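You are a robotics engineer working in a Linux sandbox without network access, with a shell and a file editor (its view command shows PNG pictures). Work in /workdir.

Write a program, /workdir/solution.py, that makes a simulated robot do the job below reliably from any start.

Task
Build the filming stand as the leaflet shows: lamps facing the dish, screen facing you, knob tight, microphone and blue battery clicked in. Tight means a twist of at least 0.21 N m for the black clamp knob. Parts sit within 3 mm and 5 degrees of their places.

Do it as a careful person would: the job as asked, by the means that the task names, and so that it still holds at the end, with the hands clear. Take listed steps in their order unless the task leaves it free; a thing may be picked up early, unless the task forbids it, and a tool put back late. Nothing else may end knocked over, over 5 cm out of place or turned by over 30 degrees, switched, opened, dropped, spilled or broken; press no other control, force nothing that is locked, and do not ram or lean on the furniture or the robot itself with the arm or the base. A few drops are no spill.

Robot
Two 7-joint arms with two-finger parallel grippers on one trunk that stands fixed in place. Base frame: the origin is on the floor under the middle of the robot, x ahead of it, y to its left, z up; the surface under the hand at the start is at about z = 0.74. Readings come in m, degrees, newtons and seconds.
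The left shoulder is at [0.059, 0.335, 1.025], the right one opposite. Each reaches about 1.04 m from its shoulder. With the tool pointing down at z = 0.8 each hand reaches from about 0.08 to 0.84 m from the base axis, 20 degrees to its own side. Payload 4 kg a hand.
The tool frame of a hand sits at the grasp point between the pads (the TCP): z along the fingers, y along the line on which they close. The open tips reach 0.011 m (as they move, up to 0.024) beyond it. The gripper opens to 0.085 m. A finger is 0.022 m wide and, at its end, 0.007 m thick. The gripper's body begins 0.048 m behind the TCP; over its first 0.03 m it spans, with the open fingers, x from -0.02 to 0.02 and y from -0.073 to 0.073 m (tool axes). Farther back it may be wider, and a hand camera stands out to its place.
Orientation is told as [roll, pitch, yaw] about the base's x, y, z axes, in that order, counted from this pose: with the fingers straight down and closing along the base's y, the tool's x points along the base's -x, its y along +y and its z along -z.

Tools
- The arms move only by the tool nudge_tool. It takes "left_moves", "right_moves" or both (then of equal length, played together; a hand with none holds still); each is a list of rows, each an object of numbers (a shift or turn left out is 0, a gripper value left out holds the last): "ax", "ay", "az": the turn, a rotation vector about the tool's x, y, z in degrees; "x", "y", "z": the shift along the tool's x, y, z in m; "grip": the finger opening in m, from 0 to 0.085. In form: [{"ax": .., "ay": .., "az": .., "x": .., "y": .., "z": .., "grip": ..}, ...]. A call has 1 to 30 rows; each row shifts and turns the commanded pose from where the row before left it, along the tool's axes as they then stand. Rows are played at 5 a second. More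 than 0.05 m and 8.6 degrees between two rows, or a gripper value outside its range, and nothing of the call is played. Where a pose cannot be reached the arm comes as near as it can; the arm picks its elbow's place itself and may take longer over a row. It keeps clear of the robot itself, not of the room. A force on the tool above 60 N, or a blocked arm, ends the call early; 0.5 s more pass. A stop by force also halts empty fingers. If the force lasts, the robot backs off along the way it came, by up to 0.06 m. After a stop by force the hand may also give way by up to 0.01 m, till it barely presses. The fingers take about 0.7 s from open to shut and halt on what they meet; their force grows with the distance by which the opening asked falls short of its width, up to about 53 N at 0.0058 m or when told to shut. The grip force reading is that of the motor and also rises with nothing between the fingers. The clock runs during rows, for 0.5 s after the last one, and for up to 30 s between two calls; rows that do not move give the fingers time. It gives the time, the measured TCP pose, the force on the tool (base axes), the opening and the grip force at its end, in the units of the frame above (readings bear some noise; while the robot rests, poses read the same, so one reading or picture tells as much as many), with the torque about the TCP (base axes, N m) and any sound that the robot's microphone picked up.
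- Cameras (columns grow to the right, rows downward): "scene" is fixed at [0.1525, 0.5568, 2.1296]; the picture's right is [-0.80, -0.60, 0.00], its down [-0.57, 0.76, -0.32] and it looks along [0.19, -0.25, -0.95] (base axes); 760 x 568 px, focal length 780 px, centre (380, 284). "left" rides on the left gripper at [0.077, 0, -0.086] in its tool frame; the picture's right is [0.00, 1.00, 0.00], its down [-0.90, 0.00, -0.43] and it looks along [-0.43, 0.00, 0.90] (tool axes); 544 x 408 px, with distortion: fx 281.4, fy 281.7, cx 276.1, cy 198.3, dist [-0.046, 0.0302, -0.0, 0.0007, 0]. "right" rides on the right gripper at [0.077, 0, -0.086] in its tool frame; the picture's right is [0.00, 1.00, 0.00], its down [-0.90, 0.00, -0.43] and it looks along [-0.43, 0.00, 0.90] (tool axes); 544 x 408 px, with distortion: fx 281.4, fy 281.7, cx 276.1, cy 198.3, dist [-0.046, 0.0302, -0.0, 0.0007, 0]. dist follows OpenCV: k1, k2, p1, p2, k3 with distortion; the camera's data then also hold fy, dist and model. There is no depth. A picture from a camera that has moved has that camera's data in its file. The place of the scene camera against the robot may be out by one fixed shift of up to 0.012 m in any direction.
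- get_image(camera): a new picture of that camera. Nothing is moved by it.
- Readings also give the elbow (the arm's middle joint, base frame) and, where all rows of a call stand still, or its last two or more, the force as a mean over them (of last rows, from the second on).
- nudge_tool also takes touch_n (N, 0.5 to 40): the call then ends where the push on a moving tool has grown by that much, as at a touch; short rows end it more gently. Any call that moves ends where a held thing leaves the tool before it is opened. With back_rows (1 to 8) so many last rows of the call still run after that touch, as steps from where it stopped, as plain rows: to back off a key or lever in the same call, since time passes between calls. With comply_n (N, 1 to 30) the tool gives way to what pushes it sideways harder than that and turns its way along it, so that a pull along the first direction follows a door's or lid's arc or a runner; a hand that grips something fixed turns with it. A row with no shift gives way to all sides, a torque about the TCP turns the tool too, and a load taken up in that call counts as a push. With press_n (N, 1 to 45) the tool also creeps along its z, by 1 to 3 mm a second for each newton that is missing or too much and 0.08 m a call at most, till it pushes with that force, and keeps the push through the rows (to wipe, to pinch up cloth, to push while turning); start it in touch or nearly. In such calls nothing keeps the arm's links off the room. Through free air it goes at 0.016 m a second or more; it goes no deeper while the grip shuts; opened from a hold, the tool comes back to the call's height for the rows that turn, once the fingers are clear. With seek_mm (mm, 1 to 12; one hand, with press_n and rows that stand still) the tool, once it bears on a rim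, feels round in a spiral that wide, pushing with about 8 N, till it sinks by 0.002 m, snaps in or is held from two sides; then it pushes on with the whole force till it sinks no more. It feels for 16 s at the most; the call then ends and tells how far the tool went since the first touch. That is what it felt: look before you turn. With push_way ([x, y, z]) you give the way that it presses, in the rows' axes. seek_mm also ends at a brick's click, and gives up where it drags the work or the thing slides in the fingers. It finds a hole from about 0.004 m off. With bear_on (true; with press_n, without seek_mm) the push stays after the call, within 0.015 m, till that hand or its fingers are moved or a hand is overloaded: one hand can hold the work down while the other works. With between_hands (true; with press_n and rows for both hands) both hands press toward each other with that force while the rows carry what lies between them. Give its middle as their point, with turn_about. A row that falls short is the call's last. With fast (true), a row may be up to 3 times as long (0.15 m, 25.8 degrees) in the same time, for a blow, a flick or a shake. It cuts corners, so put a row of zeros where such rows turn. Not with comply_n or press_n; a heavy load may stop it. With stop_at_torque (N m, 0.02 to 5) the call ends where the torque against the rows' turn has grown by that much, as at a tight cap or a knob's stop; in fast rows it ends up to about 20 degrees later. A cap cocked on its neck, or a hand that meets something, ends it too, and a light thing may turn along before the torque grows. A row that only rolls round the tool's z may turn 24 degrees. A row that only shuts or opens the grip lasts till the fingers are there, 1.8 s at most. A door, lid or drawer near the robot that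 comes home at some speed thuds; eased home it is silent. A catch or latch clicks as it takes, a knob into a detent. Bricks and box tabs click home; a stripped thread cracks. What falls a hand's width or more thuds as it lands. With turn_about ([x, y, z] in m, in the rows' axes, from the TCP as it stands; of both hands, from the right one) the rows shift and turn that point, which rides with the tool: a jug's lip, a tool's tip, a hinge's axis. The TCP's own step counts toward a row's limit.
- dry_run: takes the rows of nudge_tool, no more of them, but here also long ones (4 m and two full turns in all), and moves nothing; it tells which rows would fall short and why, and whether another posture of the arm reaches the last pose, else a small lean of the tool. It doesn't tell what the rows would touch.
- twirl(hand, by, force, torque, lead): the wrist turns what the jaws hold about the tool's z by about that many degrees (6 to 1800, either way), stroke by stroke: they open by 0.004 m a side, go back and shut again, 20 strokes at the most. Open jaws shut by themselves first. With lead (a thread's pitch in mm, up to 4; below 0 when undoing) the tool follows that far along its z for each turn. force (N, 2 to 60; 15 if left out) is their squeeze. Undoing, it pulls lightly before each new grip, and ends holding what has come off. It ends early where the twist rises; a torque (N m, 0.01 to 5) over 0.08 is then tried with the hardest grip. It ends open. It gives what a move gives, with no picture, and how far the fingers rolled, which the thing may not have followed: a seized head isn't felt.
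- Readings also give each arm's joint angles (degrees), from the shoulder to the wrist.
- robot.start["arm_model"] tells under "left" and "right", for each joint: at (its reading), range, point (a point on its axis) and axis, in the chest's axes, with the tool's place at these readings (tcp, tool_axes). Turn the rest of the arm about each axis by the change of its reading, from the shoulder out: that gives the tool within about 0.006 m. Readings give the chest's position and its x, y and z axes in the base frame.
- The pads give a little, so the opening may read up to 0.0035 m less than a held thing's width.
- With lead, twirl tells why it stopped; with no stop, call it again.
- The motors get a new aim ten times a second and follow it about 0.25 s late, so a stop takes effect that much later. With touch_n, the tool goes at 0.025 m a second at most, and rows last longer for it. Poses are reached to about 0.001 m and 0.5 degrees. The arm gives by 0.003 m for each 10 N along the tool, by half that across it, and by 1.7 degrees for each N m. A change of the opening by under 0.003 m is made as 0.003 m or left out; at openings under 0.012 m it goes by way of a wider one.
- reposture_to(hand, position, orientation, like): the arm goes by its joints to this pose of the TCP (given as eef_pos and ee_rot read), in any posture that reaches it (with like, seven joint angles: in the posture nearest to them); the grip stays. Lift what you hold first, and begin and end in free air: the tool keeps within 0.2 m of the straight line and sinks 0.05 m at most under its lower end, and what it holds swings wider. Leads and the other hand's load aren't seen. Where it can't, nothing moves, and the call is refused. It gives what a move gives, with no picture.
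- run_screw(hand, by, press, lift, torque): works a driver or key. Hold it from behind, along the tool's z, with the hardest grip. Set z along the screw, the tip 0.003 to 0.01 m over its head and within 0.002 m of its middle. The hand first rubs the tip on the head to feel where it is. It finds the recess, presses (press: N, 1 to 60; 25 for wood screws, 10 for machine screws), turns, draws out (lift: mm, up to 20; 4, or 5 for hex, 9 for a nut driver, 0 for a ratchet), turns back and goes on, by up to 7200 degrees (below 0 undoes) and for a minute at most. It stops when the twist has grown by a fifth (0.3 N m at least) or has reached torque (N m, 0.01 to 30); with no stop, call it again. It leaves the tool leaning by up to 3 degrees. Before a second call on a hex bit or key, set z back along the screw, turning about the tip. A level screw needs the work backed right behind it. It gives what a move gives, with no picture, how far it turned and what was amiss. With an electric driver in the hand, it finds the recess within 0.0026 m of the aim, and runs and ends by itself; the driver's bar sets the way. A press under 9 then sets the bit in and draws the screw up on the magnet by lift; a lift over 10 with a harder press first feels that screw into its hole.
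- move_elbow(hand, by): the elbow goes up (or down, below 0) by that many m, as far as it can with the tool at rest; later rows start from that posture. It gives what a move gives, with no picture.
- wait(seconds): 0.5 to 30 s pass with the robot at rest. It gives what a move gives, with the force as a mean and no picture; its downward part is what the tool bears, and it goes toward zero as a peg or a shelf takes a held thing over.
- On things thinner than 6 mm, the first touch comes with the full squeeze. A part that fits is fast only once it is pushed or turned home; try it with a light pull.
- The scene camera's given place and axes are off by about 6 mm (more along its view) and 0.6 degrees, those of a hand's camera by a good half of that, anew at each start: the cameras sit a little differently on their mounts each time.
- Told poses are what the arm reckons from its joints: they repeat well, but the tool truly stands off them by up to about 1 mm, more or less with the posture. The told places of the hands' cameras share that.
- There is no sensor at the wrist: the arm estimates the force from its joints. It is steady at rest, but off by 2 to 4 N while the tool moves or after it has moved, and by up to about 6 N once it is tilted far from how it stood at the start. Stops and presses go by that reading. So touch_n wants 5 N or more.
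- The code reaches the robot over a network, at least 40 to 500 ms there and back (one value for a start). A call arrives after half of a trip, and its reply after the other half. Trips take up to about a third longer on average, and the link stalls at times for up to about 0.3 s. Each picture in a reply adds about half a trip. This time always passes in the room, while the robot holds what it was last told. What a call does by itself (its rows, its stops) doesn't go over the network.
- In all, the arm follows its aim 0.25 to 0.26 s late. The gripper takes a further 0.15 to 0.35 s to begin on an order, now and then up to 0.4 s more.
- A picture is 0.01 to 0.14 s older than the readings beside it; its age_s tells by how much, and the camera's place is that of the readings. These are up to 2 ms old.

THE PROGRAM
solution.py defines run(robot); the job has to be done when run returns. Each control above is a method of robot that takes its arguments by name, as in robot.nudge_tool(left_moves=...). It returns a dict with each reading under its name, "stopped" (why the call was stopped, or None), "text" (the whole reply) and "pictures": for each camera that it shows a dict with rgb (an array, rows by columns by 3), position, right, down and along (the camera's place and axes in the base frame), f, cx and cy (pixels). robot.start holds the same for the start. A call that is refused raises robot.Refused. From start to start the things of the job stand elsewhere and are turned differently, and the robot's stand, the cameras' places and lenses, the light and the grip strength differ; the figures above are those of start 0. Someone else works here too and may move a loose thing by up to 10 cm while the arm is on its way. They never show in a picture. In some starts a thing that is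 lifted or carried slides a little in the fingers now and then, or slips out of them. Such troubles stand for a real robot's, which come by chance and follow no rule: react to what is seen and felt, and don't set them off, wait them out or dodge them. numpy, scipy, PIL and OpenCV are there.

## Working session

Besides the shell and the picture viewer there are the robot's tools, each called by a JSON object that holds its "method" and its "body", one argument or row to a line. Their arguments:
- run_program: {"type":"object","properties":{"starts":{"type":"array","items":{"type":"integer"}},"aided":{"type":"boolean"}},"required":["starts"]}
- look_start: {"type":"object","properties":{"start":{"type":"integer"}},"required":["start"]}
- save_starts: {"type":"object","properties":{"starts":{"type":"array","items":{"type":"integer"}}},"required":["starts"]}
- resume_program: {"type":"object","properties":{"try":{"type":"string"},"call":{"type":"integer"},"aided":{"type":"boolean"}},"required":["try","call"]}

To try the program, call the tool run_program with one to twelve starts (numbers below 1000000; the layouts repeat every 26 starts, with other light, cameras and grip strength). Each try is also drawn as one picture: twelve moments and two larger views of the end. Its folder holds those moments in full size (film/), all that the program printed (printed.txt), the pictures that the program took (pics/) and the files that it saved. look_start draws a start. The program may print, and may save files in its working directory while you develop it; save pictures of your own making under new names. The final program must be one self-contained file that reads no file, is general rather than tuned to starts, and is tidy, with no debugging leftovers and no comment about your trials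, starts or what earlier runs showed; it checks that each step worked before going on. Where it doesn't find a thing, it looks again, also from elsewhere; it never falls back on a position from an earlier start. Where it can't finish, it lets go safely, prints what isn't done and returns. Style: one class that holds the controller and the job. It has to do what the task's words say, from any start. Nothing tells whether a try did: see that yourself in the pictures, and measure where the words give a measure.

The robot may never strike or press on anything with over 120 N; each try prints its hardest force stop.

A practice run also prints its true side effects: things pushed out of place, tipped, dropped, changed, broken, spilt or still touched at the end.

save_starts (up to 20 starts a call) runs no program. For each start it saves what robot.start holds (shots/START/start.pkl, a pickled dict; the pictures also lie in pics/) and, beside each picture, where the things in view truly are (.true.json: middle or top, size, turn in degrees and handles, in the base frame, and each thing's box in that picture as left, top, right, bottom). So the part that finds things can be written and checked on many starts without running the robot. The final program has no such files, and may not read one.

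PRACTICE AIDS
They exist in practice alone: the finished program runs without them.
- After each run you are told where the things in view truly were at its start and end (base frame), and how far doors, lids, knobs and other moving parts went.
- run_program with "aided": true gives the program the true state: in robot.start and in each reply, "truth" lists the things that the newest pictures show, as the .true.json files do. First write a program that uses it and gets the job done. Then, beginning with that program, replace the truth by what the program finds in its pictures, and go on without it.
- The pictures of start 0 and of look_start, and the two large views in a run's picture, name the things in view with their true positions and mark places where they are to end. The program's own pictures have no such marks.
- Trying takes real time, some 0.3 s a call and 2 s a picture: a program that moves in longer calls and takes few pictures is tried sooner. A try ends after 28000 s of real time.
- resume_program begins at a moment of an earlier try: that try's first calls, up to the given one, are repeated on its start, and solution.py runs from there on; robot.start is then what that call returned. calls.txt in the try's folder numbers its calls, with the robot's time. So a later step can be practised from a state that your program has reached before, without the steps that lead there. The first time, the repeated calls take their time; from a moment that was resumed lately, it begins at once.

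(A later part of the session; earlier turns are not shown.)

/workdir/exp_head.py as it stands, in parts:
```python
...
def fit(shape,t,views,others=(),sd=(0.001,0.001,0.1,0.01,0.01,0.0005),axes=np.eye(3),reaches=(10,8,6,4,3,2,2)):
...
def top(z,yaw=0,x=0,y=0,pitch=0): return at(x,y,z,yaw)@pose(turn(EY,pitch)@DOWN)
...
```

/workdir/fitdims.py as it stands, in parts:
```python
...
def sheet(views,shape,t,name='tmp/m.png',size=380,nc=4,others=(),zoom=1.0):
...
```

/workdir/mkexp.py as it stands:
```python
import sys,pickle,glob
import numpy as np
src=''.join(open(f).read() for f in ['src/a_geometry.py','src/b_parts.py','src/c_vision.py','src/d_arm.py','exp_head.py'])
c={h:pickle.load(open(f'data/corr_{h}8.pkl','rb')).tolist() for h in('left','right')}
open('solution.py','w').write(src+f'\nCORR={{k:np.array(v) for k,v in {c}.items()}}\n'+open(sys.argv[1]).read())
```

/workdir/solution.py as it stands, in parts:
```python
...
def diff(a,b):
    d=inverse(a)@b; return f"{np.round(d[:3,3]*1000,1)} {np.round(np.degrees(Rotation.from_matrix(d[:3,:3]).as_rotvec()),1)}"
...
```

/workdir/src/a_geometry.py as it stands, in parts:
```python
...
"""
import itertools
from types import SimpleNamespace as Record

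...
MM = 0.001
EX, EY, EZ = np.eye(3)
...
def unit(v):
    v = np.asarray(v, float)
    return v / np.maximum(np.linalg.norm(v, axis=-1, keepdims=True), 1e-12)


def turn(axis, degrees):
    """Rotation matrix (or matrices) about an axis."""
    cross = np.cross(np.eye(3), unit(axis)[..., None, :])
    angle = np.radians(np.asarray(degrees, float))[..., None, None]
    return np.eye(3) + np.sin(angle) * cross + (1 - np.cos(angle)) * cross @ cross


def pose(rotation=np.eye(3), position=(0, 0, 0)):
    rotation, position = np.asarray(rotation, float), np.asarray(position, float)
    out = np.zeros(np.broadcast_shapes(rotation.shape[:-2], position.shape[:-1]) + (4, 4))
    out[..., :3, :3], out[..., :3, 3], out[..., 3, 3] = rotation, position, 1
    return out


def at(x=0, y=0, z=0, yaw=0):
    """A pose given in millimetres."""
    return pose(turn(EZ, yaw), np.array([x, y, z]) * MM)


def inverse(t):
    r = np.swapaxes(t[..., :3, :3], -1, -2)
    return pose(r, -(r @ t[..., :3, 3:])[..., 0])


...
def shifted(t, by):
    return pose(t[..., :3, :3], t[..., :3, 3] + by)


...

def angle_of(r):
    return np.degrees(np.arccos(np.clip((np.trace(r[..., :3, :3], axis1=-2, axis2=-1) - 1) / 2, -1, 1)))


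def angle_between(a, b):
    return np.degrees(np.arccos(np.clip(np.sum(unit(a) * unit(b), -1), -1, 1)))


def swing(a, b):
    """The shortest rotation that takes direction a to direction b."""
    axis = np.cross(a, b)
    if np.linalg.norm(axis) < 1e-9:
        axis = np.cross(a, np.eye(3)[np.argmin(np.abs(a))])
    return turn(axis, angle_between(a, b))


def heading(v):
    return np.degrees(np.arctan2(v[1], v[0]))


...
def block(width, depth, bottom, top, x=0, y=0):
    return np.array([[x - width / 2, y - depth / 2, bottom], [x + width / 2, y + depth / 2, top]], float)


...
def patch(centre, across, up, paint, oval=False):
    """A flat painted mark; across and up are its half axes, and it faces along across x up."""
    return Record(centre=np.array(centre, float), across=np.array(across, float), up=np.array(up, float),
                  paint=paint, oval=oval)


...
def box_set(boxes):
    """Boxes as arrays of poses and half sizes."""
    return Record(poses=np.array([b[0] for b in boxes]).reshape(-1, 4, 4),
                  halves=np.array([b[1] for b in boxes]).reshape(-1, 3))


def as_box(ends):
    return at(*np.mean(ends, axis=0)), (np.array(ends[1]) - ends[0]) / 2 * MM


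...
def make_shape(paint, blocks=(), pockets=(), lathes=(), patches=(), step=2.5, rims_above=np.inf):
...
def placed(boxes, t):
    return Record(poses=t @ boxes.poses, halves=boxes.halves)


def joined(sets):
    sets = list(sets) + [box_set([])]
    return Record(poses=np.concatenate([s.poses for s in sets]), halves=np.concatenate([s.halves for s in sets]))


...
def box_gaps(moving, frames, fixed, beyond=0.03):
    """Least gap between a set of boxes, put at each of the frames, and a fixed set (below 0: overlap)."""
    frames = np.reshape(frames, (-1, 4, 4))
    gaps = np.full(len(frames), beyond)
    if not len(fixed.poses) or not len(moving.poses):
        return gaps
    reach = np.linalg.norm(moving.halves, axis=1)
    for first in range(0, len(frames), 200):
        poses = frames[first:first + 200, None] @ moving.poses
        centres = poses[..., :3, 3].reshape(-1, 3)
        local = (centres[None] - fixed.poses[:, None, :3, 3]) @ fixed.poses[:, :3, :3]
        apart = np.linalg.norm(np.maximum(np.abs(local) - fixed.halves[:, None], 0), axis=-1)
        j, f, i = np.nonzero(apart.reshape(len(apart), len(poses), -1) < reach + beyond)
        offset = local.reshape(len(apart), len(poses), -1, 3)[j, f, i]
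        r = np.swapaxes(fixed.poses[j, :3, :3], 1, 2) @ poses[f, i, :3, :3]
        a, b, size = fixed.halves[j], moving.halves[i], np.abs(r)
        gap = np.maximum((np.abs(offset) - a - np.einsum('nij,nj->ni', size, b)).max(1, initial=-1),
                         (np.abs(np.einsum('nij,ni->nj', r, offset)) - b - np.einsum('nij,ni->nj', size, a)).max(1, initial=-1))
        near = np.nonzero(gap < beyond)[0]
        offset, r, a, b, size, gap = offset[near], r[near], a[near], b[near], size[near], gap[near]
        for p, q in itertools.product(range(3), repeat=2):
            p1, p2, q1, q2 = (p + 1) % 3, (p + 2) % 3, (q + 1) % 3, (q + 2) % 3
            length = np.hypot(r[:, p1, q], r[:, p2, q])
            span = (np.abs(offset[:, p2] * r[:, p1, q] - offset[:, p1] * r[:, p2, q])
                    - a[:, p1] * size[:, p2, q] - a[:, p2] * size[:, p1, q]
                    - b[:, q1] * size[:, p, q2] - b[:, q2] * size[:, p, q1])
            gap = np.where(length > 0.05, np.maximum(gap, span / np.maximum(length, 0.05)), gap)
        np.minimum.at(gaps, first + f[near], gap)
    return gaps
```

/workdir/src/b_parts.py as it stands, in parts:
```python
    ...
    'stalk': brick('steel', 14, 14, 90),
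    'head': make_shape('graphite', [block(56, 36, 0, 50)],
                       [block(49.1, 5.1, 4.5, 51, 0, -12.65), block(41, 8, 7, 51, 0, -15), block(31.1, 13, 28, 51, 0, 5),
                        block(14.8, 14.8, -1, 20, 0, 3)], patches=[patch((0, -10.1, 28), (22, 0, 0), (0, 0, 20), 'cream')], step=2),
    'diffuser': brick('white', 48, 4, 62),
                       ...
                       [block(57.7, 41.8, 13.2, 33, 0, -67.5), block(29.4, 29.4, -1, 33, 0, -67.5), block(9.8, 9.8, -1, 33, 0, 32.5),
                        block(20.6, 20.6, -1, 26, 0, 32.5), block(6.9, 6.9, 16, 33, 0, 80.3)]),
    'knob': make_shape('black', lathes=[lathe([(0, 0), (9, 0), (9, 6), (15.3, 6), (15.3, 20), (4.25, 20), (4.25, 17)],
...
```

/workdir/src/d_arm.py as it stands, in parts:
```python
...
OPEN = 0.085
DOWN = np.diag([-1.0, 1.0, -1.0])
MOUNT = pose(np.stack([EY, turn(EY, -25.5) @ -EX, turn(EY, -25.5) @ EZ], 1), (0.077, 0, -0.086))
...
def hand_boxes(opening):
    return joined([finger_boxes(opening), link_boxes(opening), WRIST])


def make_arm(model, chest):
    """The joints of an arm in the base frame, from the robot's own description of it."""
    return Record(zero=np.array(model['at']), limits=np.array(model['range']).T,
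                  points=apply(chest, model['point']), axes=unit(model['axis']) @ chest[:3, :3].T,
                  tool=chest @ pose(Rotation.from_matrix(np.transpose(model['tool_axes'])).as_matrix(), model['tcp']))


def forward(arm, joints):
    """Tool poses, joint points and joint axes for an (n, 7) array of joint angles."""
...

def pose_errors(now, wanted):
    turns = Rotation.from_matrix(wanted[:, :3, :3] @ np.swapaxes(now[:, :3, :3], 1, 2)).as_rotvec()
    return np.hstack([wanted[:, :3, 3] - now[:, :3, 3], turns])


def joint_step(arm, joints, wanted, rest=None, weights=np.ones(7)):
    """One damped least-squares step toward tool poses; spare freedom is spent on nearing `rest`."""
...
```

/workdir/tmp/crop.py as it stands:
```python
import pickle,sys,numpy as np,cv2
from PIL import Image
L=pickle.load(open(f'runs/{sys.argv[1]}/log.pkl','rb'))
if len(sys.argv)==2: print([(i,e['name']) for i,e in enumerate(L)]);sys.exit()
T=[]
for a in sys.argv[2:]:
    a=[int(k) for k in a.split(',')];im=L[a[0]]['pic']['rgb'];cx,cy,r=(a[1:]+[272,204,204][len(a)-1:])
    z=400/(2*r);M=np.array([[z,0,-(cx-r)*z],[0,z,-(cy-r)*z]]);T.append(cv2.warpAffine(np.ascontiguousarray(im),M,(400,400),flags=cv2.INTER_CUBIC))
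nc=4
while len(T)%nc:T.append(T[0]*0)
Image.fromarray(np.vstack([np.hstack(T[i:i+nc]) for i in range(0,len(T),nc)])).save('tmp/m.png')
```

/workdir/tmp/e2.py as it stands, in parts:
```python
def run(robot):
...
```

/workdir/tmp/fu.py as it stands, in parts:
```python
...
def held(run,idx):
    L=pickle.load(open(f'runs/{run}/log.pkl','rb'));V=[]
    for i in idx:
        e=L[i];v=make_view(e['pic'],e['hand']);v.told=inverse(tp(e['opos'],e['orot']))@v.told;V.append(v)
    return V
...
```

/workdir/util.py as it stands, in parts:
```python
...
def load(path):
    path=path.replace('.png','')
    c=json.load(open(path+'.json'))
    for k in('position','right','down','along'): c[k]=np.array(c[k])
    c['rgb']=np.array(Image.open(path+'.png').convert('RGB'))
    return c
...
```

{"method": "resume_program", "body": {
  "try": "009_start8",
  "call": 142
}}

```text
start 8: the program ran to its end; ended at 544 s after 82 calls; force stops 0; side effects: fr lamp0 is still touched; picture: runs/011_start8/film.png
truly, at the start (base frame, m): camera stand base middle [0.567, -0.02, 0.772], turned -95.0 degrees; small tasting dish middle [0.424, 0.214, 0.763], turned 165.0 degrees; white reflector card middle [0.61, 0.365, 0.79], turned -91.0 degrees; blue monitor middle [0.608, 0.21, 0.807], turned -91.0 degrees; white power bank middle [0.751, 0.259, 0.782], turned 94.0 degrees; square column middle [0.69, 0.394, 0.843], turned -91.0 degrees; red boom middle [0.514, 0.323, 0.766], turned 179.0 degrees; small black camera middle [0.528, -0.333, 0.773], turned -75.0 degrees; orange windshield middle [0.641, -0.403, 0.768], turned -107.0 degrees; lamp stalk middle [0.689, 0.309, 0.795], turned -91.0 degrees; grey lamp head middle [0.562, -0.205, 0.775], turned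 176.0 degrees; yellow lamp battery middle [0.417, -0.155, 0.76], turned 71.0 degrees; lamp diffuser middle [0.693, -0.23, 0.781], turned -90.0 degrees; lamp stalk middle [0.688, 0.249, 0.795], turned -91.0 degrees; grey lamp head middle [0.615, -0.528, 0.758], turned -13.0 degrees; yellow lamp battery middle [0.72, -0.533, 0.746], turned 170.0 degrees
truly, at the end (base frame, m): camera stand base middle [0.497, -0.018, 0.772], turned -96.0 degrees; small tasting dish middle [0.424, 0.214, 0.763], turned 165.0 degrees; white reflector card middle [0.525, -0.021, 0.795], turned -96.0 degrees; blue monitor middle [0.577, 0.052, 0.812], turned -96.0 degrees; white power bank middle [0.751, 0.259, 0.782], turned 94.0 degrees; square column middle [0.567, -0.025, 0.848], turned -95.0 degrees; red boom middle [0.534, -0.022, 0.917], turned -95.0 degrees; small black camera middle [0.528, -0.333, 0.773], turned -75.0 degrees; orange windshield middle [0.641, -0.403, 0.768], turned -107.0 degrees; lamp stalk middle [0.478, 0.084, 0.8], turned -95.0 degrees; grey lamp head middle [0.42, -0.1, 1.037], turned 90.0 degrees; yellow lamp battery middle [0.417, -0.155, 0.76], turned 71.0 degrees; lamp diffuser middle [0.693, -0.23, 0.781], turned -90.0 degrees; lamp stalk middle [0.457, -0.114, 0.8], turned -96.0 degrees; grey lamp head middle [0.615, -0.528, 0.758], turned -13.0 degrees; yellow lamp battery middle [0.72, -0.533, 0.746], turned 170.0 degrees
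== boom
 seen [-0.8 -0.7 -0. ] [-0.1  0.   0.5]
  held: p=[514.9 291.5 779.1] r=[-0.1, 0.2, -90.6] F=[-0.5, 0.6, 1.0] T=[0.34, 0.05, 0.03] w=33.9 g=42.0 dt=1.1/1.5 stop= 
 in hand [-0.3  0.2  0.2] [-0.1 -0.   0.1] to goal [0.1 0.6 8. ] [-0.1 -0.4  0. ]
 in hand [-0.2  0.   0.4] [-0.2  0.2  0. ] to goal [-0.1 -0.8  0.4] [-0.3  0.5  0.1]
  down: p=[567.8 -27.2 954.2] r=[-0.5, -0.1, -6.2] F=[-0.3, 0.4, 1.6] T=[0.02, 0.04, 0.11] w=33.9 g=42.4 dt=2.6/3.1 stop=e on the tool changed by as much as was asked 
   rest [ 1.   0.6 26.5] [-0.2 -0.2  0.1]
  seek: p=[567.5 -24.  930.2] r=[-0.7, 0.5, -6.0] F=[0.3, -0.6, 2.0] T=[0.1, 0.01, 0.05] w=33.9 g=42.5 dt=6.6/10.6 stop=nk and bears again, or is held from two sides the left tool went since the first touch: [0.0002, 0.003, -0.024]
   rest [-2.  -0.3  2.8] [-0.8 -0.4  0.3]
boom on base [ -1.1  36.2 160.7] [0.7 0.2 0.2]
== knob
 seen [-0.4 -1.   0. ] [ 0.  -0.  -0.1]
  held: p=[439.1 381.  775.6] r=[0.0, 0.5, 179.7] F=[0.4, 1.8, -1.2] T=[-0.19, 0.02, 0.0] w=32.1 g=41.4 dt=1.1/0.9 stop= 
 host [ 0.1 -0.9 -0. ] [ 0. -0.  0.]
 in hand [ 0.4 -0.2  0. ] [ 0.2 -0.1  0. ] to goal [-0.3  2.1  7.4] [-0.2 -0.2  0.1]
 in hand [ 0.  0. -0.] [ 0.1 -0.1  0. ] to goal [ 0.5 -0.1 -0.3] [ 0.1 -0.  -0.2]
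  down: p=[565.6 -24.6 966.2] r=[-0.2, 1.0, 173.8] F=[0.7, -0.9, 0.6] T=[0.04, 0.02, 0.08] w=32.1 g=41.4 dt=2.0/2.1 stop=e on the tool changed by as much as was asked 
   rest [-0.5 -0.8  7.6] [ 0.1 -0.2 -0.1]
  twirl: p=[565.5 -26.8 964. ] r=[0.2, -0.9, -36.3] F=[2.8, 1.4, -1.4] T=[-0.2, 0.44, 0.14] w=47.7 g=0.1 dt=66.8/65.4 stop= fingers rolled: 930.0|strokes: 6
  twirl: p=[566.3 -24.5 962.5] r=[-0.3, -0.2, -26.1] F=[0.1, 0.0, 1.2] T=[0.08, 0.01, -0.03] w=47.7 g=0.0 dt=61.4/58.3 stop= fingers rolled: 710.0|strokes: 5
  twirl: p=[566.  -25.5 960.9] r=[0.4, -0.1, 37.3] F=[-0.3, 1.3, -1.0] T=[-0.09, -0.05, 0.07] w=47.1 g=0.1 dt=55.8/55.4 stop=e wrist rose to the torque asked for fingers rolled: 502.0|strokes: 5
the twist at the wrist rose to the torque asked for
== head
 seen [-0.3  0.2 -0.2] [-0.  0.  0.]
  held: p=[ 562.2 -204.9  797.5] r=[0.4, 0.0, -94.0] F=[1.0, -0.1, 1.0] T=[0.05, 0.15, 0.06] w=56.1 g=41.4 dt=1.1/1.3 stop=
```

```bash
cd /workdir; python tmp/crop.py 011_start8; tail -1 runs/011_start8/calls.txt
```

```text
[(0, 'before'), (1, 'hover'), (2, 'hover'), (3, 'in'), (4, 'boomin'), (5, 'before'), (6, 'hover'), (7, 'hover'), (8, 'in'), (9, 'tw'), (10, 'tw'), (11, 'tw'), (12, 'knobin'), (13, 'before'), (14, 'head'), (15, 'head'), (16, 'head')]
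224 543.8 s nudge_tool
```

```bash
cd /workdir; cat > tmp/fu2.py <<'E'
from tmp.fu import *
def head2(hw,hd,hy,hz): return make_shape('graphite', [block(56, 36, 0, 50)],
                       [block(49.1, 5.1, 4.5, 51, 0, -12.65), block(41, 8, 7, 51, 0, -15), block(31.1, 13, 28, 51, 0, 5),
                        block(hw, hd, -1, hz, 0, hy)], patches=[patch((0, -10.1, 28), (22, 0, 0), (0, 0, 20), 'cream')], step=2)
V=held('011_start8',[14,15,16]);d=dict(hw=15,hd=15,hy=3,hz=20)
d,t,_,J=fit(V,head2,d,list(d),inverse(top(47,90)),cl,jit=(0.003,0.002),prior=2)
sheet(V,head2(**d),t,size=450,nc=3,zoom=1.)
E
python tmp/fu2.py; python -c "
from PIL import Image
a=Image.open('tmp/m.png').copy()
import subprocess;subprocess.run('python tmp/crop.py 011_start8 4 8,272,260,100 11,272,260,100 12,272,230,100',shell=True)
b=Image.open('tmp/m.png');c=Image.new('RGB',(1600,850));c.paste(a,(0,0));c.paste(b,(0,450));c.save('tmp/m.png')"
```

```text
pose [ 0.76 -0.91 45.37] [179.57   0.49 -90.25] medres 0.11 jit [0.11 0.28 0.12 0.39 0.17 0.61]
hw=14.94? hd=14.91? hy=3.20 hz=20.03?
```

View /workdir/tmp/m.png

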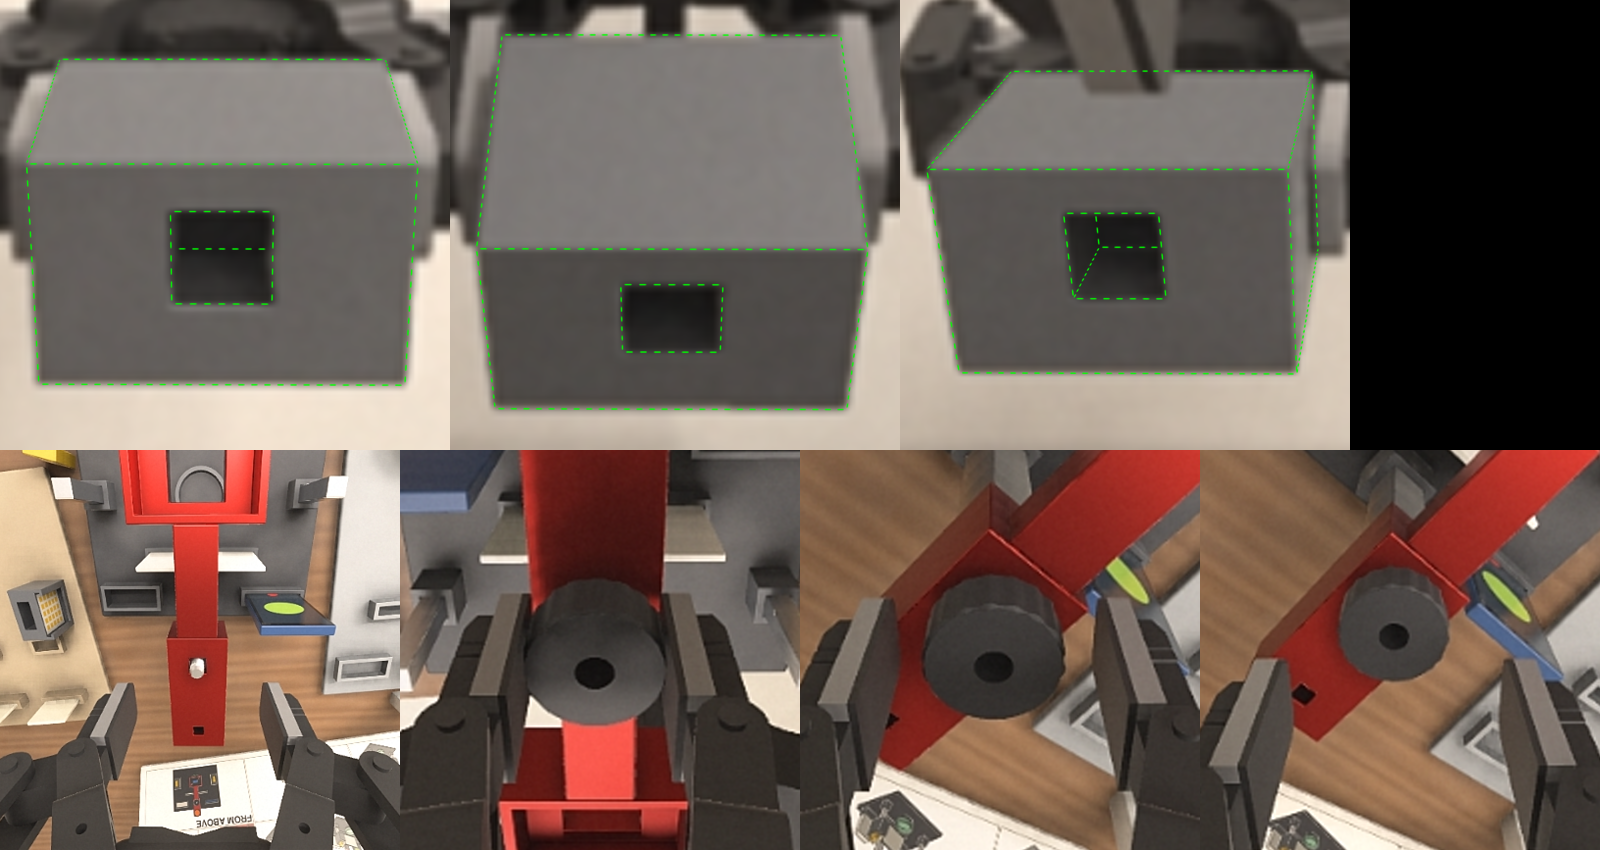

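```bash
cd /workdir
sed -i 's/block(20.6, 20.6, -1, 26, 0, 32.5)/block(20.6, 20.6, -1, 24, 0, 32.5)/; s/block(14.8, 14.8, -1, 20, 0, 3)/block(15, 15, -1, 20, 0, 3)/' src/b_parts.py
python - <<'E'
import pickle,numpy as np
np.set_printoptions(precision=3,suppress=True,linewidth=150)
st=pickle.load(open('shots/8/start.pkl','rb'))
m=st['arm_model']['left']
for k in('at','range','point','axis','tcp'): print(k,np.array(m[k]).tolist())
print(st['arm_model']['right']['range'],st['arm_model']['right']['point'][:2])
for s in range(0,26,3):
    st=pickle.load(open(f'shots/{s}/start.pkl','rb'));print(s,st['left_eef_pos'],st['right_eef_pos'],st['chest position'],st['left_ee_rot'],st['right_ee_rot'])
E
grep -h "joints allow" runs/008_start8/printed.txt | head -0
```

```text
at [6.52, 31.96, -28.99, 73.93, 15.22, 77.82, 144.99]
range [[-175.0, 175.0], [-126.0, 126.0], [-175.0, 175.0], [2.0, 145.0], [-175.0, 175.0], [-117.0, 117.0], [-175.0, 175.0]]
point [[0.06, 0.33, -0.1284], [0.0606, 0.3353, 0.0], [0.172, 0.329, 0.1785], [0.2794, 0.3111, 0.3586], [0.4431, 0.1891, 0.3165], [0.5279, 0.1296, 0.2942], [0.5279, 0.1294, 0.1268]]
axis [[0.0, 0.0, -1.0], [0.1136, 0.9935, 0.0], [0.5259, -0.0601, 0.8484], [0.5079, 0.8223, -0.2565], [0.8011, -0.5604, -0.2101], [0.5732, 0.8194, 0.0001], [0.0008, -0.0005, -1.0]]
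tcp [0.528, 0.1293, -0.0153]
[[-175.0, 175.0], [-126.0, 126.0], [-175.0, 175.0], [2.0, 145.0], [-175.0, 175.0], [-117.0, 117.0], [-175.0, 175.0]] [[0.06, -0.33, -0.1284], [0.0568, -0.3343, 0.0]]
0 [0.4786, 0.258, 1.0122] [0.45, -0.0947, 1.0656] [0.0001, 0.0, 1.025] [0.0, 0.0, -0.3] [0.0, 0.0, 0.0]
3 [0.4969, 0.2203, 1.0107] [0.4999, -0.2128, 1.0075] [-0.0001, -0.0001, 1.0248] [0.0, 0.0, 0.0] [0.0, 0.0, 0.1]
6 [0.5096, 0.1889, 0.9975] [0.5038, -0.2039, 0.985] [0.0, -0.0001, 1.025] [0.0, -0.1, 0.0] [0.0, 0.0, 0.0]
9 [0.5123, 0.1812, 0.991] [0.4983, -0.2166, 1.0248] [0.0002, -0.0001, 1.0249] [0.0, 0.0, 0.0] [0.0, -0.1, 0.0]
12 [0.454, 0.0737, 1.0462] [0.4684, -0.2761, 1.0549] [-0.0001, -0.0, 1.0248] [0.1, 0.0, 0.1] [0.1, 0.0, -0.1]
15 [0.4883, 0.239, 1.041] [0.4363, -0.1448, 1.0705] [0.0001, -0.0001, 1.0246] [-0.1, 0.1, 0.2] [0.0, 0.0, 0.1]
18 [0.4457, 0.1096, 1.0581] [0.4952, -0.2246, 1.0325] [-0.0, -0.0, 1.0248] [-0.1, 0.1, 0.2] [0.0, -0.1, 0.0]
21 [0.4474, 0.1062, 1.061] [0.5288, -0.3375, 1.0136] [-0.0001, -0.0001, 1.0248] [0.0, 0.0, 0.1] [-0.1, -0.1, -0.1]
24 [0.4714, 0.2699, 1.0798] [0.5069, -0.1958, 1.0407] [-0.0, 0.0001, 1.0248] [0.0, -0.1, -0.1] [0.0, 0.0, 0.0]
```

```bash
cd /workdir; cat > tmp/lay.py <<'E'
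import json,pickle,glob
exec(open('src/a_geometry.py').read())
out={}
for s in range(26):
    seen={}
    for f in glob.glob(f'shots/{s}/pics/*.true.json'):
        for t in json.load(open(f))['things']: seen[(t['name'],tuple(t['centre']))]=t
    g=lambda n:[t for t in seen.values() if t['name']==n]
    P=lambda t:at(t['centre'][0]*1000,t['centre'][1]*1000,740,t['yaw'])
    B=P(g('camera stand base')[0]);G=None
    for n,o in(('blue monitor',(80,35)),('white reflector card',(-75,35)),('square column',(-105,115))):
        if g(n): G=P(g(n)[0])@at(-o[0],-o[1]);break
    D=[P(t)@at(100,-110) for t in g('lamp diffuser')]
    out[s]=(B,G,D)
    f=lambda T:f'{T[0,3]*1000:.0f},{T[1,3]*1000:.0f},{heading(T[:3,0]):.0f}'
    print(s,'base',f(B),'grey',f(G),'beige',[f(d) for d in D])
pickle.dump(out,open('data/lay.pkl','wb'))
E
python tmp/lay.py
```

```text
0 base 539,179,-85 grey 483,490,-90 beige ['491,-132,-91']
1 base 433,77,7 grey 479,395,-94 beige ['483,-230,-90']
2 base 534,136,-92 grey 483,440,-90 beige ['483,-180,-90']
3 base 668,80,-90 grey 633,390,-90 beige ['631,-241,-86']
4 base 472,0,2 grey 533,290,-90 beige ['524,-339,-93']
5 base 572,72,-92 grey 533,390,-90 beige ['528,-236,-89']
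6 base 682,36,-90 grey 633,340,-90 beige ['631,-284,-89']
7 base 647,43,-90 grey 633,340,-90 beige ['625,-295,-90']
8 base 567,-20,-95 grey 574,291,-91 beige ['583,-330,-90']
9 base 699,78,2 grey 669,378,-95 beige ['672,-232,-91']
10 base 505,-7,171 grey 533,290,-90 beige ['542,-339,-92']
11 base 536,81,-87 grey 483,390,-90 beige ['487,-247,-88']
12 base 550,32,-88 grey 533,340,-90 beige ['533,-280,-90']
13 base 595,62,172 grey 635,374,-87 beige ['633,-230,-90']
14 base 592,133,-173 grey 576,433,-88 beige ['583,-180,-90']
15 base 499,91,-174 grey 537,381,-91 beige ['523,-220,-92']
16 base 477,117,-4 grey 473,411,-91 beige ['483,-180,-90']
17 base 589,43,9 grey 583,340,-90 beige ['582,-296,-89']
18 base 618,32,-92 grey 583,340,-90 beige ['583,-280,-90']
19 base 562,94,179 grey 576,397,-94 beige ['583,-230,-90']
20 base 580,133,-89 grey 583,440,-90 beige ['594,-180,-89']
21 base 512,24,-92 grey 533,340,-90 beige ['533,-280,-90']
22 base 474,74,164 grey 483,390,-90 beige ['483,-230,-90']
23 base 668,-20,-90 grey 626,288,-92 beige ['635,-324,-90']
24 base 584,131,-95 grey 583,440,-90 beige ['588,-177,-89']
25 base 618,80,-90 grey 580,386,-90 beige ['580,-232,-90']
```

```bash
cd /workdir; python - <<'E'
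s=open('src/d_arm.py').read()
s=s[:s.index('def pose_errors')]
s+='''def joint_step(arm, joints, wanted):
    """The smallest change of the joints toward a tool pose, and what was amiss before it."""
    (now,), (points,), (axes,) = forward(arm, joints[None])
    error = np.r_[wanted[:3, 3] - now[:3, 3], rotation_vector(wanted[:3, :3] @ now[:3, :3].T)]
    jacobian = np.hstack([np.cross(axes, now[:3, 3] - points), axes]).T
    step = jacobian.T @ np.linalg.solve(jacobian @ jacobian.T + 1e-4 * np.eye(6), error)
    return joints + np.degrees(step), np.abs(error).max()


def followed(arm, joints, poses):
    """The joint angles that the arm would take along the poses, or None if it would fall short."""
    track = [joints]
    low = np.minimum(arm.limits[0] + (5, 5, 5, 14, 5, 3, 8), joints - 0.5)
    high = np.maximum(arm.limits[1] - (5, 5, 5, 3, 5, 3, 8), joints + 0.5)
    for t in poses:
        for _ in range(4):
            joints, amiss = joint_step(arm, joints, t)
            if amiss < 0.004:
                break
        if amiss > 0.004 or (joints < low).any() or (joints > high).any() or np.abs(joints - track[-1]).max() > 45:
            return None
        track.append(joints)
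    return np.array(track[1:])


def limb_frames(arm, joints):
    """Frames in the middle of the upper arm and the forearm, with z along them."""
    points = forward(arm, joints)[1]
    start, end = points[:, [1, 3]].reshape(-1, 3), points[:, [3, 5]].reshape(-1, 3)
    along = unit(end - start)
    across = unit(np.cross(along, (0.01, 0.02, 1)))
    return pose(np.stack([across, np.cross(along, across), along], -1), (start + end) / 2).reshape(-1, 2, 4, 4)


LIMBS = [box_set([as_box(block(100, 100, -length / 2, length / 2))]) for length in (500, 400)]


def strain(arm, tools):
    """How awkward tool poses are for an arm with its elbow up: about 0 if easy, infinite if out of reach."""
    shoulder = arm.points[1]
    upper, fore, hand = np.linalg.norm(np.diff([*arm.points[[1, 3, 5]], arm.tool[:3, 3]], axis=0), axis=1)
    offset = tools[..., :3, 3] - hand * tools[..., :3, 2] - shoulder
    reach, way = np.linalg.norm(offset, axis=-1), unit(offset)
    along = (upper ** 2 - fore ** 2 + reach ** 2) / (2 * reach)
    elbow = along[..., None] * way + np.sqrt(np.maximum(upper ** 2 - along ** 2, 0))[..., None] * unit(EZ - way * way[..., 2:])
    bend = angle_between(offset - elbow, tools[..., :3, 2])
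    cost = (np.maximum(reach - 0.66, 0) / 0.04) ** 2 + (np.maximum(0.36 - reach, 0) / 0.06) ** 2
    cost += (np.maximum(bend - 95, 0) / 12) ** 2 + (np.maximum(25 - bend, 0) / 15) ** 2
    feasible = (reach < 0.72) & (np.linalg.norm(offset[..., :2], axis=-1) > 0.2) & (reach > 0.27) & (bend < 112)
    return np.where(feasible & (offset[..., 0] > 0), cost, np.inf)


def straight_way(start, end, step=0.045, turn_step=8.2, long_way=False):
    """Tool poses on the straight way to `end`: z swings the short way round while the tool rolls about it."""
    tilt = swing(start[:3, 2], end[:3, 2])
    roll = heading(((tilt @ start[:3, :3]).T @ end[:3, :3])[:, 0])
    roll -= 360 * np.sign(roll) * long_way
    shift = end[:3, 3] - start[:3, 3]
    count = int(np.ceil(max(np.linalg.norm(shift) / step, np.hypot(angle_of(tilt), roll) / turn_step, 1e-6)))
    shares = np.arange(1, count + 1) / count
    tilts = Rotation.from_rotvec(shares[:, None] * rotation_vector(tilt)).as_matrix()
    return pose(tilts @ start[:3, :3] @ turn(EZ, shares * roll), start[:3, 3] + shares[:, None] * shift)


def rows_along(start, poses):
    """The rows for nudge_tool that take the tool through the poses."""
    steps = inverse(np.concatenate([start[None], poses[:-1]])) @ poses
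    values = np.hstack([steps[:, :3, 3], np.degrees(rotation_vector(steps[:, :3, :3]))])
    return [dict(zip(('x', 'y', 'z', 'ax', 'ay', 'az'), map(float, row))) for row in values]


LIFTS = sorted(itertools.product((0, 0.03, 0.07, 0.12, 0.17, 0.23), repeat=2), key=lambda pair: sum(pair) + 0.3 * max(pair))


def plan_route(arm, joints, start, goal, body, obstacles, margin=0.02):
    """A way up, across and down for the hand's boxes: its corners and the joint angles at its end, or None."""
    def clear(poses, least):
        return box_gaps(body, poses, obstacles).min() >= least

    @functools.cache
    def corner(end, lift):
        foot = (start, goal)[end]
        top = shifted(foot, lift * EZ)
        least = min(box_gaps(body, foot, obstacles)[0] - 2 * MM, 3 * MM)
        free = clear(top, margin) and clear(straight_way(foot, top, 0.02), least)
        return top if free and (not lift or np.isfinite(strain(arm, top))) else None

    for long_way in (False, True):
        misses = 0
        for rise, fall in LIFTS:
            up, over = corner(0, rise), corner(1, fall)
            if up is None or over is None or not clear(straight_way(up, over, 0.025, 8, long_way), margin - 3 * MM):
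                continue
            legs = [(start, up, False), (up, over, long_way), (over, goal, False)]
            poses = np.concatenate([straight_way(a, b, 0.05, 15, far) for a, b, far in legs])
            track = followed(arm, joints, poses)
            if track is not None:
                limbs = limb_frames(arm, track)
                if all(box_gaps(LIMBS[k], limbs[:, k], obstacles).min() > 0.01 for k in (0, 1)):
                    return Record(legs=legs, joints=track[-1])
            misses += 1
            if misses == 2:
                break
    return None


def tool_rotation(yaw, pitch=0, roll=0):
    return turn(EZ, yaw) @ turn(EY, pitch) @ turn(EX, roll) @ DOWN


SIGHT = turn(EY, -12) @ EZ
STANCES = tool_rotation(*np.array(list(itertools.product(range(0, 360, 15), range(-55, 40, 15), (-25, -12, 0, 12, 25)))).T)


def viewpoints(target, distance):
    """Tool poses from which the hand's camera sees a point well clear of the fingers."""
    return pose(STANCES, target - STANCES @ (distance * SIGHT + MOUNT[:3, 3]))
'''
open('src/d_arm.py','w').write(s)
s=open('src/a_geometry.py').read()
s=s.replace("import itertools\n","import functools\nimport itertools\n")
s=s.replace('''def angle_of(r):''','''def rotation_vector(r):
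    return Rotation.from_matrix(r).as_rotvec()


def angle_of(r):''')
s=s.replace('''    reach = np.linalg.norm(moving.halves, axis=1)
    for first in range(0, len(frames), 200):
        poses = frames[first:first + 200, None] @ moving.poses
        centres = poses[..., :3, 3].reshape(-1, 3)
''','''    reach, everything = np.linalg.norm(moving.halves, axis=1), fixed
    spans = np.einsum('nij,nj->ni', np.abs(fixed.poses[:, :3, :3]), fixed.halves)
    for first in range(0, len(frames), 100):
        poses = frames[first:first + 100, None] @ moving.poses
        centres, extent = poses[..., :3, 3].reshape(-1, 3), np.tile(reach + beyond, len(poses))[:, None]
        about = ((everything.poses[:, :3, 3] + spans > (centres - extent).min(0))
                 & (everything.poses[:, :3, 3] - spans < (centres + extent).max(0))).all(1)
        if not about.any():
            continue
        fixed = Record(poses=everything.poses[about], halves=everything.halves[about])
''')
open('src/a_geometry.py','w').write(s)
E
cat > tmp/e3.py <<'E'
HANDS = ('left', 'right')
class Col:
    def __init__(self, robot):
        self.robot, self.readings = robot, dict(robot.start)
        chest = pose(np.transpose(robot.start['chest axes']), robot.start['chest position'])
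        self.arms = {hand: make_arm(robot.start['arm_model'][hand], chest) for hand in HANDS}
        self.log=[];self.fixed=box_set([as_box(block(700,2000,0,975,600)),as_box(block(500,1100,0,880,-80))])
    def call(self, control, **arguments):
        reply = getattr(self.robot, control)(**arguments);self.readings.update(reply);return reply
    def tool(self, hand):
        roll, pitch, yaw = self.readings[f'{hand}_ee_rot']
        return pose(tool_rotation(yaw, pitch, roll), self.readings[f'{hand}_eef_pos'])
    def joints(self, hand): return np.array(self.readings[f'{hand}_joint angles'], float)
    def obstacles(self,hand):
        o='left' if hand=='right' else 'right';L=limb_frames(self.arms[o],self.joints(o)[None])[0]
        return joined([self.fixed,placed(hand_boxes(OPEN),self.tool(o)),placed(LIMBS[0],L[0]),placed(LIMBS[1],L[1])])
    def drive(self,hand,route):
        rows=[]
        for a,b,far in route.legs:
            if np.abs(a-b).max()>1e-6: rows+=rows_along(a,straight_way(a,b,0.07,17,far))+[{}]
        rows+=[{}]
        for i in range(0,len(rows),30): r=self.call('nudge_tool',**{hand+'_moves':rows[i:i+30]},fast=True)
        e=inverse(route.legs[-1][1])@self.tool(hand)
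        print(hand,len(rows),r['clock'],r['stopped'],np.round(e[:3,3]*1000),round(angle_of(e),1),np.round(self.joints(hand)),np.round(route.joints-self.joints(hand)))
    def look(self,hand,name):
        r=self.robot.get_image(camera=hand);o='left' if hand=='right' else 'right'
        self.log.append(dict(name=name,hand=hand,pic=r['pictures'][hand],tool=self.tool(hand),width=self.readings[hand+'_width'],otool=self.tool(o),ojoints=self.joints(o),truth=r.get('truth')))
    def look_at(self,hand,target,distance,like,name):
        t=time.time();tools=viewpoints(np.array(target),distance);obs=self.obstacles(hand)
        cost=strain(self.arms[hand],tools)*0.3+(angle_of(like.T@tools[:,:3,:3])/20)**2
        order=[i for i in np.argsort(cost)[:60] if np.isfinite(cost[i])]
        order=np.array(order)[box_gaps(hand_boxes(OPEN),tools[order],obs)>0.02] if order else []
        for i in order[:12]:
            route=plan_route(self.arms[hand],self.joints(hand),self.tool(hand),tools[i],hand_boxes(OPEN),obs)
            if route: print(name,'plan %.2f cost %.1f'%(time.time()-t,cost[i]),end=' ');self.drive(hand,route);self.look(hand,name);return
        print('no view',hand,name,target)
    def go(self,hand,T):
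        route=plan_route(self.arms[hand],self.joints(hand),self.tool(hand),T,hand_boxes(OPEN),self.obstacles(hand))
        if route: self.drive(hand,route)
        else: print('no route')
def run(robot):
    t0=time.time();c=Col(robot);s=int(os.getcwd().split('start')[-1])%26
    B,G,D=pickle.load(open('/workdir/data/lay.pkl','rb'))[s];C={'left':G[:3,3],'right':D[0][:3,3]};B=B[:3,3]
    for h in HANDS: c.log.append(dict(name='start',hand=h,pic=robot.start['pictures'][h],tool=c.tool(h),width=OPEN,truth=robot.start.get('truth')))
    for h,sd in zip(HANDS,(1,-1)):
        c.go(h,pose(tool_rotation(0),(0.40,0.05+0.27*sd,1.14)));c.look(h,'high')
    mid=(C['left']+C['right'])/2
    c.fixed=joined([box_set([as_box(block(700,2000,0,880,600)),as_box(block(500,1100,0,880,-80)),as_box(block(200,520,0,1010,mid[0]*1000+360,mid[1]*1000))]),placed(box_set([as_box(block(60,60,0,200,-105,115))]),G)])
    for h,sd in zip(HANDS,(1,-1)):
        for yaw in (0,90,180,270):
            y=yaw*sd;w=turn(EZ,y)@EX
            for k in ((-1,1) if yaw in(0,90) else (1,-1)):
                c.look_at(h,C[h]+w*0.14*k+(0.02,0,0),0.34,tool_rotation(y,-10),'tray')
            if yaw in (0,90,180): c.look_at(h,B,0.25,tool_rotation(y+sd*20,-10),'base')
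        c.go(h,pose(tool_rotation(180),(0.36,0.05+0.45*sd,1.12)))
    t=c.readings['clock'];r=c.call('move_elbow',hand='right',by=0.3);print(r['clock']-t,r['stopped'],c.joints('right'))
    pickle.dump(c.log,open('log.pkl','wb'));print('real',t0,time.time(),c.readings['clock'])
E
python mkexp.py tmp/e3.py
cat > tmp/fake.py <<'E'
import solution as S,pickle,numpy as np,os,sys
class Fake:
    def __init__(s,n):
        s.start=pickle.load(open(f'/workdir/shots/{n}/start.pkl','rb'));s.R=dict(s.start);ch=S.pose(np.transpose(s.start['chest axes']),s.start['chest position']);s.arms={h:S.make_arm(s.start['arm_model'][h],ch) for h in('left','right')}
    def nudge_tool(s,**k):
        for h in s.arms:
            rows=k.get(h+'_moves')
            if not rows: continue
            r,p,y=s.R[h+'_ee_rot'];T=S.pose(S.tool_rotation(y,p,r),s.R[h+'_eef_pos']);q=np.array(s.R[h+'_joint angles'])
            for w in rows:
                T=T@S.pose(S.Rotation.from_rotvec(np.radians([w.get(a,0) for a in('ax','ay','az')])).as_matrix(),[w.get(a,0) for a in'xyz'])
                for _ in range(3): q,_=S.joint_step(s.arms[h],q,T)
            s.R.update({h+'_eef_pos':T[:3,3],h+'_ee_rot':S.Rotation.from_matrix(T[:3,:3]@S.DOWN).as_euler('xyz',degrees=True),h+'_joint angles':q,'stopped':None});s.R['clock']+=len(rows)*0.2+0.5
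        return s.R
    def get_image(s,camera): return {'pictures':{camera:None}}
    def move_elbow(s,**k): return s.R
if __name__=='__main__':
    n=int(sys.argv[1]);os.makedirs(f'/tmp/x_start{n}',exist_ok=True);os.chdir(f'/tmp/x_start{n}');S.run(Fake(n))
E
python tmp/fake.py 9 | cut -c1-130; python tmp/fake.py 0 | grep -v "cost 0"| cut -c1-130
```

```text
no route
right 5 1.5 None [ 0.  0. -0.] 0.0 [-33.  14. -66.  82.  13.  93. 148.] [ 0. -0.  0.  0. -0. -0.  0.]
tray plan 0.02 cost 0.0 left 5 3.0 None [-0.  0.  0.] 0.0 [-46.  26. -57.  98.  27.  59. 162.] [ 0. -0.  0.  0. -0. -0.  0.]
tray plan 0.01 cost 0.6 left 6 4.7 None [0. 0. 0.] 0.0 [-29.  45. -47.  74.  41.  51. 158.] [ 0. -0.  0.  0. -0. -0.  0.]
no view left base [0.7  0.08 0.74]
tray plan 0.01 cost 0.4 left 8 6.800000000000001 None [0. 0. 0.] 0.0 [  8.  37. -21.  71.  29.  69.  57.] [-0. -0. -0.  0.  0. -0.
tray plan 0.01 cost 0.2 left 7 8.700000000000001 None [-0.  0.  0.] 0.0 [-15.  51. -20.  41.  25.  89.  92.] [-0.  0. -0. -0.  0. 
no view left base [0.7  0.08 0.74]
tray plan 0.01 cost 0.0 left 8 10.8 None [-0.  0.  0.] 0.0 [-8. 41. -6. 60.  5. 90.  2.] [ 0. -0.  0.  0. -0. -0.  0.]
tray plan 0.01 cost 2.2 left 5 12.3 None [0. 0. 0.] 0.0 [-9. 41. -7. 65.  4. 54.  2.] [-0.  0. -0. -0.  0.  0. -0.]
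no view left base [0.7  0.08 0.74]
tray plan 0.07 cost 0.1 left 8 14.4 None [0. 0. 0.] 0.0 [  3.  48.   9.  45. -17.  88. -87.] [-0. -0. -0. -0.  0. -0. -0.]
tray plan 0.04 cost 0.4 left 7 16.3 None [ 0. -0.  0.] 0.0 [-25.  41.   8.  61. -21.  73. -55.] [ 0.  0.  0.  0. -0.  0.  0.]
left 8 18.400000000000002 None [0. 0. 0.] 0.0 [-34.   4.  -5.  88.   0.  87.  29.] [ 0. -0.  0.  0. -0. -0.  0.]
tray plan 0.01 cost 0.0 right 5 19.900000000000002 None [0. 0. 0.] 0.0 [-24.  28. -56.  96.  32.  61. 139.] [-0.  0. -0. -0.  0.  
tray plan 0.01 cost 0.6 right 6 21.6 None [ 0.  0. -0.] 0.0 [-12.  46. -46.  72.  48.  55. 141.] [ 0. -0.  0.  0. -0. -0.  0.]
no view right base [0.7  0.08 0.74]
tray plan 0.01 cost 0.4 right 8 23.700000000000003 None [-0.  0.  0.] 0.0 [ 23.  48. -24.  52.  33.  81.  47.] [-0. -0. -0.  0. -0
tray plan 0.01 cost 0.2 right 7 25.6 None [0. 0. 0.] 0.0 [ -4.  52. -25.  42.  29.  92.  77.] [-0.  0. -0.  0.  0.  0. -0.]
no view right base [0.7  0.08 0.74]
tray plan 0.01 cost 0.0 right 8 27.700000000000003 None [-0.  0.  0.] 0.0 [  4.  43. -13.  57.   6.  91. -15.] [ 0. -0.  0.  0. -0
tray plan 0.01 cost 2.2 right 5 29.200000000000003 None [ 0. -0.  0.] 0.0 [  5.  42. -10.  63.  13.  56. -16.] [-0.  0. -0. -0.  0
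no view right base [0.7  0.08 0.74]
tray plan 0.01 cost 0.4 right 8 31.300000000000004 None [-0. -0.  0.] 0.0 [  14.   53.    3.   36.  -12.   90. -102.] [-0.  0. -0.
tray plan 0.01 cost 0.3 right 7 33.2 None [ 0.  0. -0.] 0.0 [-11.  52.   3.  37. -12.  93. -78.] [ 0. -0.  0.  0. -0. -0.  0.]
right 8 35.300000000000004 None [-0. -0.  0.] 0.0 [-25.  -1. -11.  93.  -0.  87.  14.] [ 0. -0.  0.  0.  0. -0. -0.]
0.0 None [-24.73  -0.54 -11.18  93.48  -0.1   87.05  13.56]
real 1798927853.4870675 1798927854.0536106 35.300000000000004
no route
right 5 1.5 None [0. 0. 0.] 0.0 [ -1.   7. -21.  82.   2.  91. 160.] [ 0. -0.  0.  0. -0. -0.  0.]
no view left base [0.54 0.18 0.74]
no view left base [0.54 0.18 0.74]
no view left base [0.54 0.18 0.74]
left 8 24.200000000000003 None [-0.  0. -0.] 0.0 [-37.   4.  -8.  88.   1.  87.  29.] [ 0. -0.  0.  0. -0. -0.  0.]
no view right base [0.54 0.18 0.74]
no view right base [0.54 0.18 0.74]
no view right base [0.54 0.18 0.74]
right 8 41.10000000000001 None [-0.  0.  0.] 0.0 [17. -2. 29. 95.  1. 87. 12.] [ 0. -0.  0.  0.  0. -0. -0.]
0.0 None [16.74 -1.83 29.23 94.57  0.9  87.02 12.43]
real 1798927854.6922147 1798927855.1678333 41.10000000000001
```

```bash
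cd /workdir; python - <<'E'
s=open('tmp/e3.py').read()
s=s.replace("pose(tool_rotation(0),(0.40,0.05+0.27*sd,1.14))","pose(tool_rotation(25*sd,-5),(0.42,0.05+0.20*sd,1.14))")
s=s.replace("block(700,2000,0,880,600)","block(700,2000,0,835,600)").replace("as_box(block(60,60,0,200,-105,115))","as_box(block(60,60,0,200,-105,115)),as_box(block(260,120,0,128,-10,75))")
s=s.replace("c.look_at(h,B,0.25,","c.look_at(h,B,0.26,").replace("mid[0]*1000+360","max(mid[0],B[0])*1000+330")
open('tmp/e3.py','w').write(s)
E
python mkexp.py tmp/e3.py; for s in 0 3 9 14 23; do python tmp/fake.py $s | grep "^no\|real"; done
```

```text
real 1798927874.5112047 1798927875.2766476 54.00000000000001
real 1798927876.0927815 1798927876.6534898 53.8
real 1798927877.384284 1798927877.8344448 47.99999999999999
real 1798927878.432022 1798927878.9608343 54.599999999999994
real 1798927879.6601536 1798927880.0933614 47.4
```

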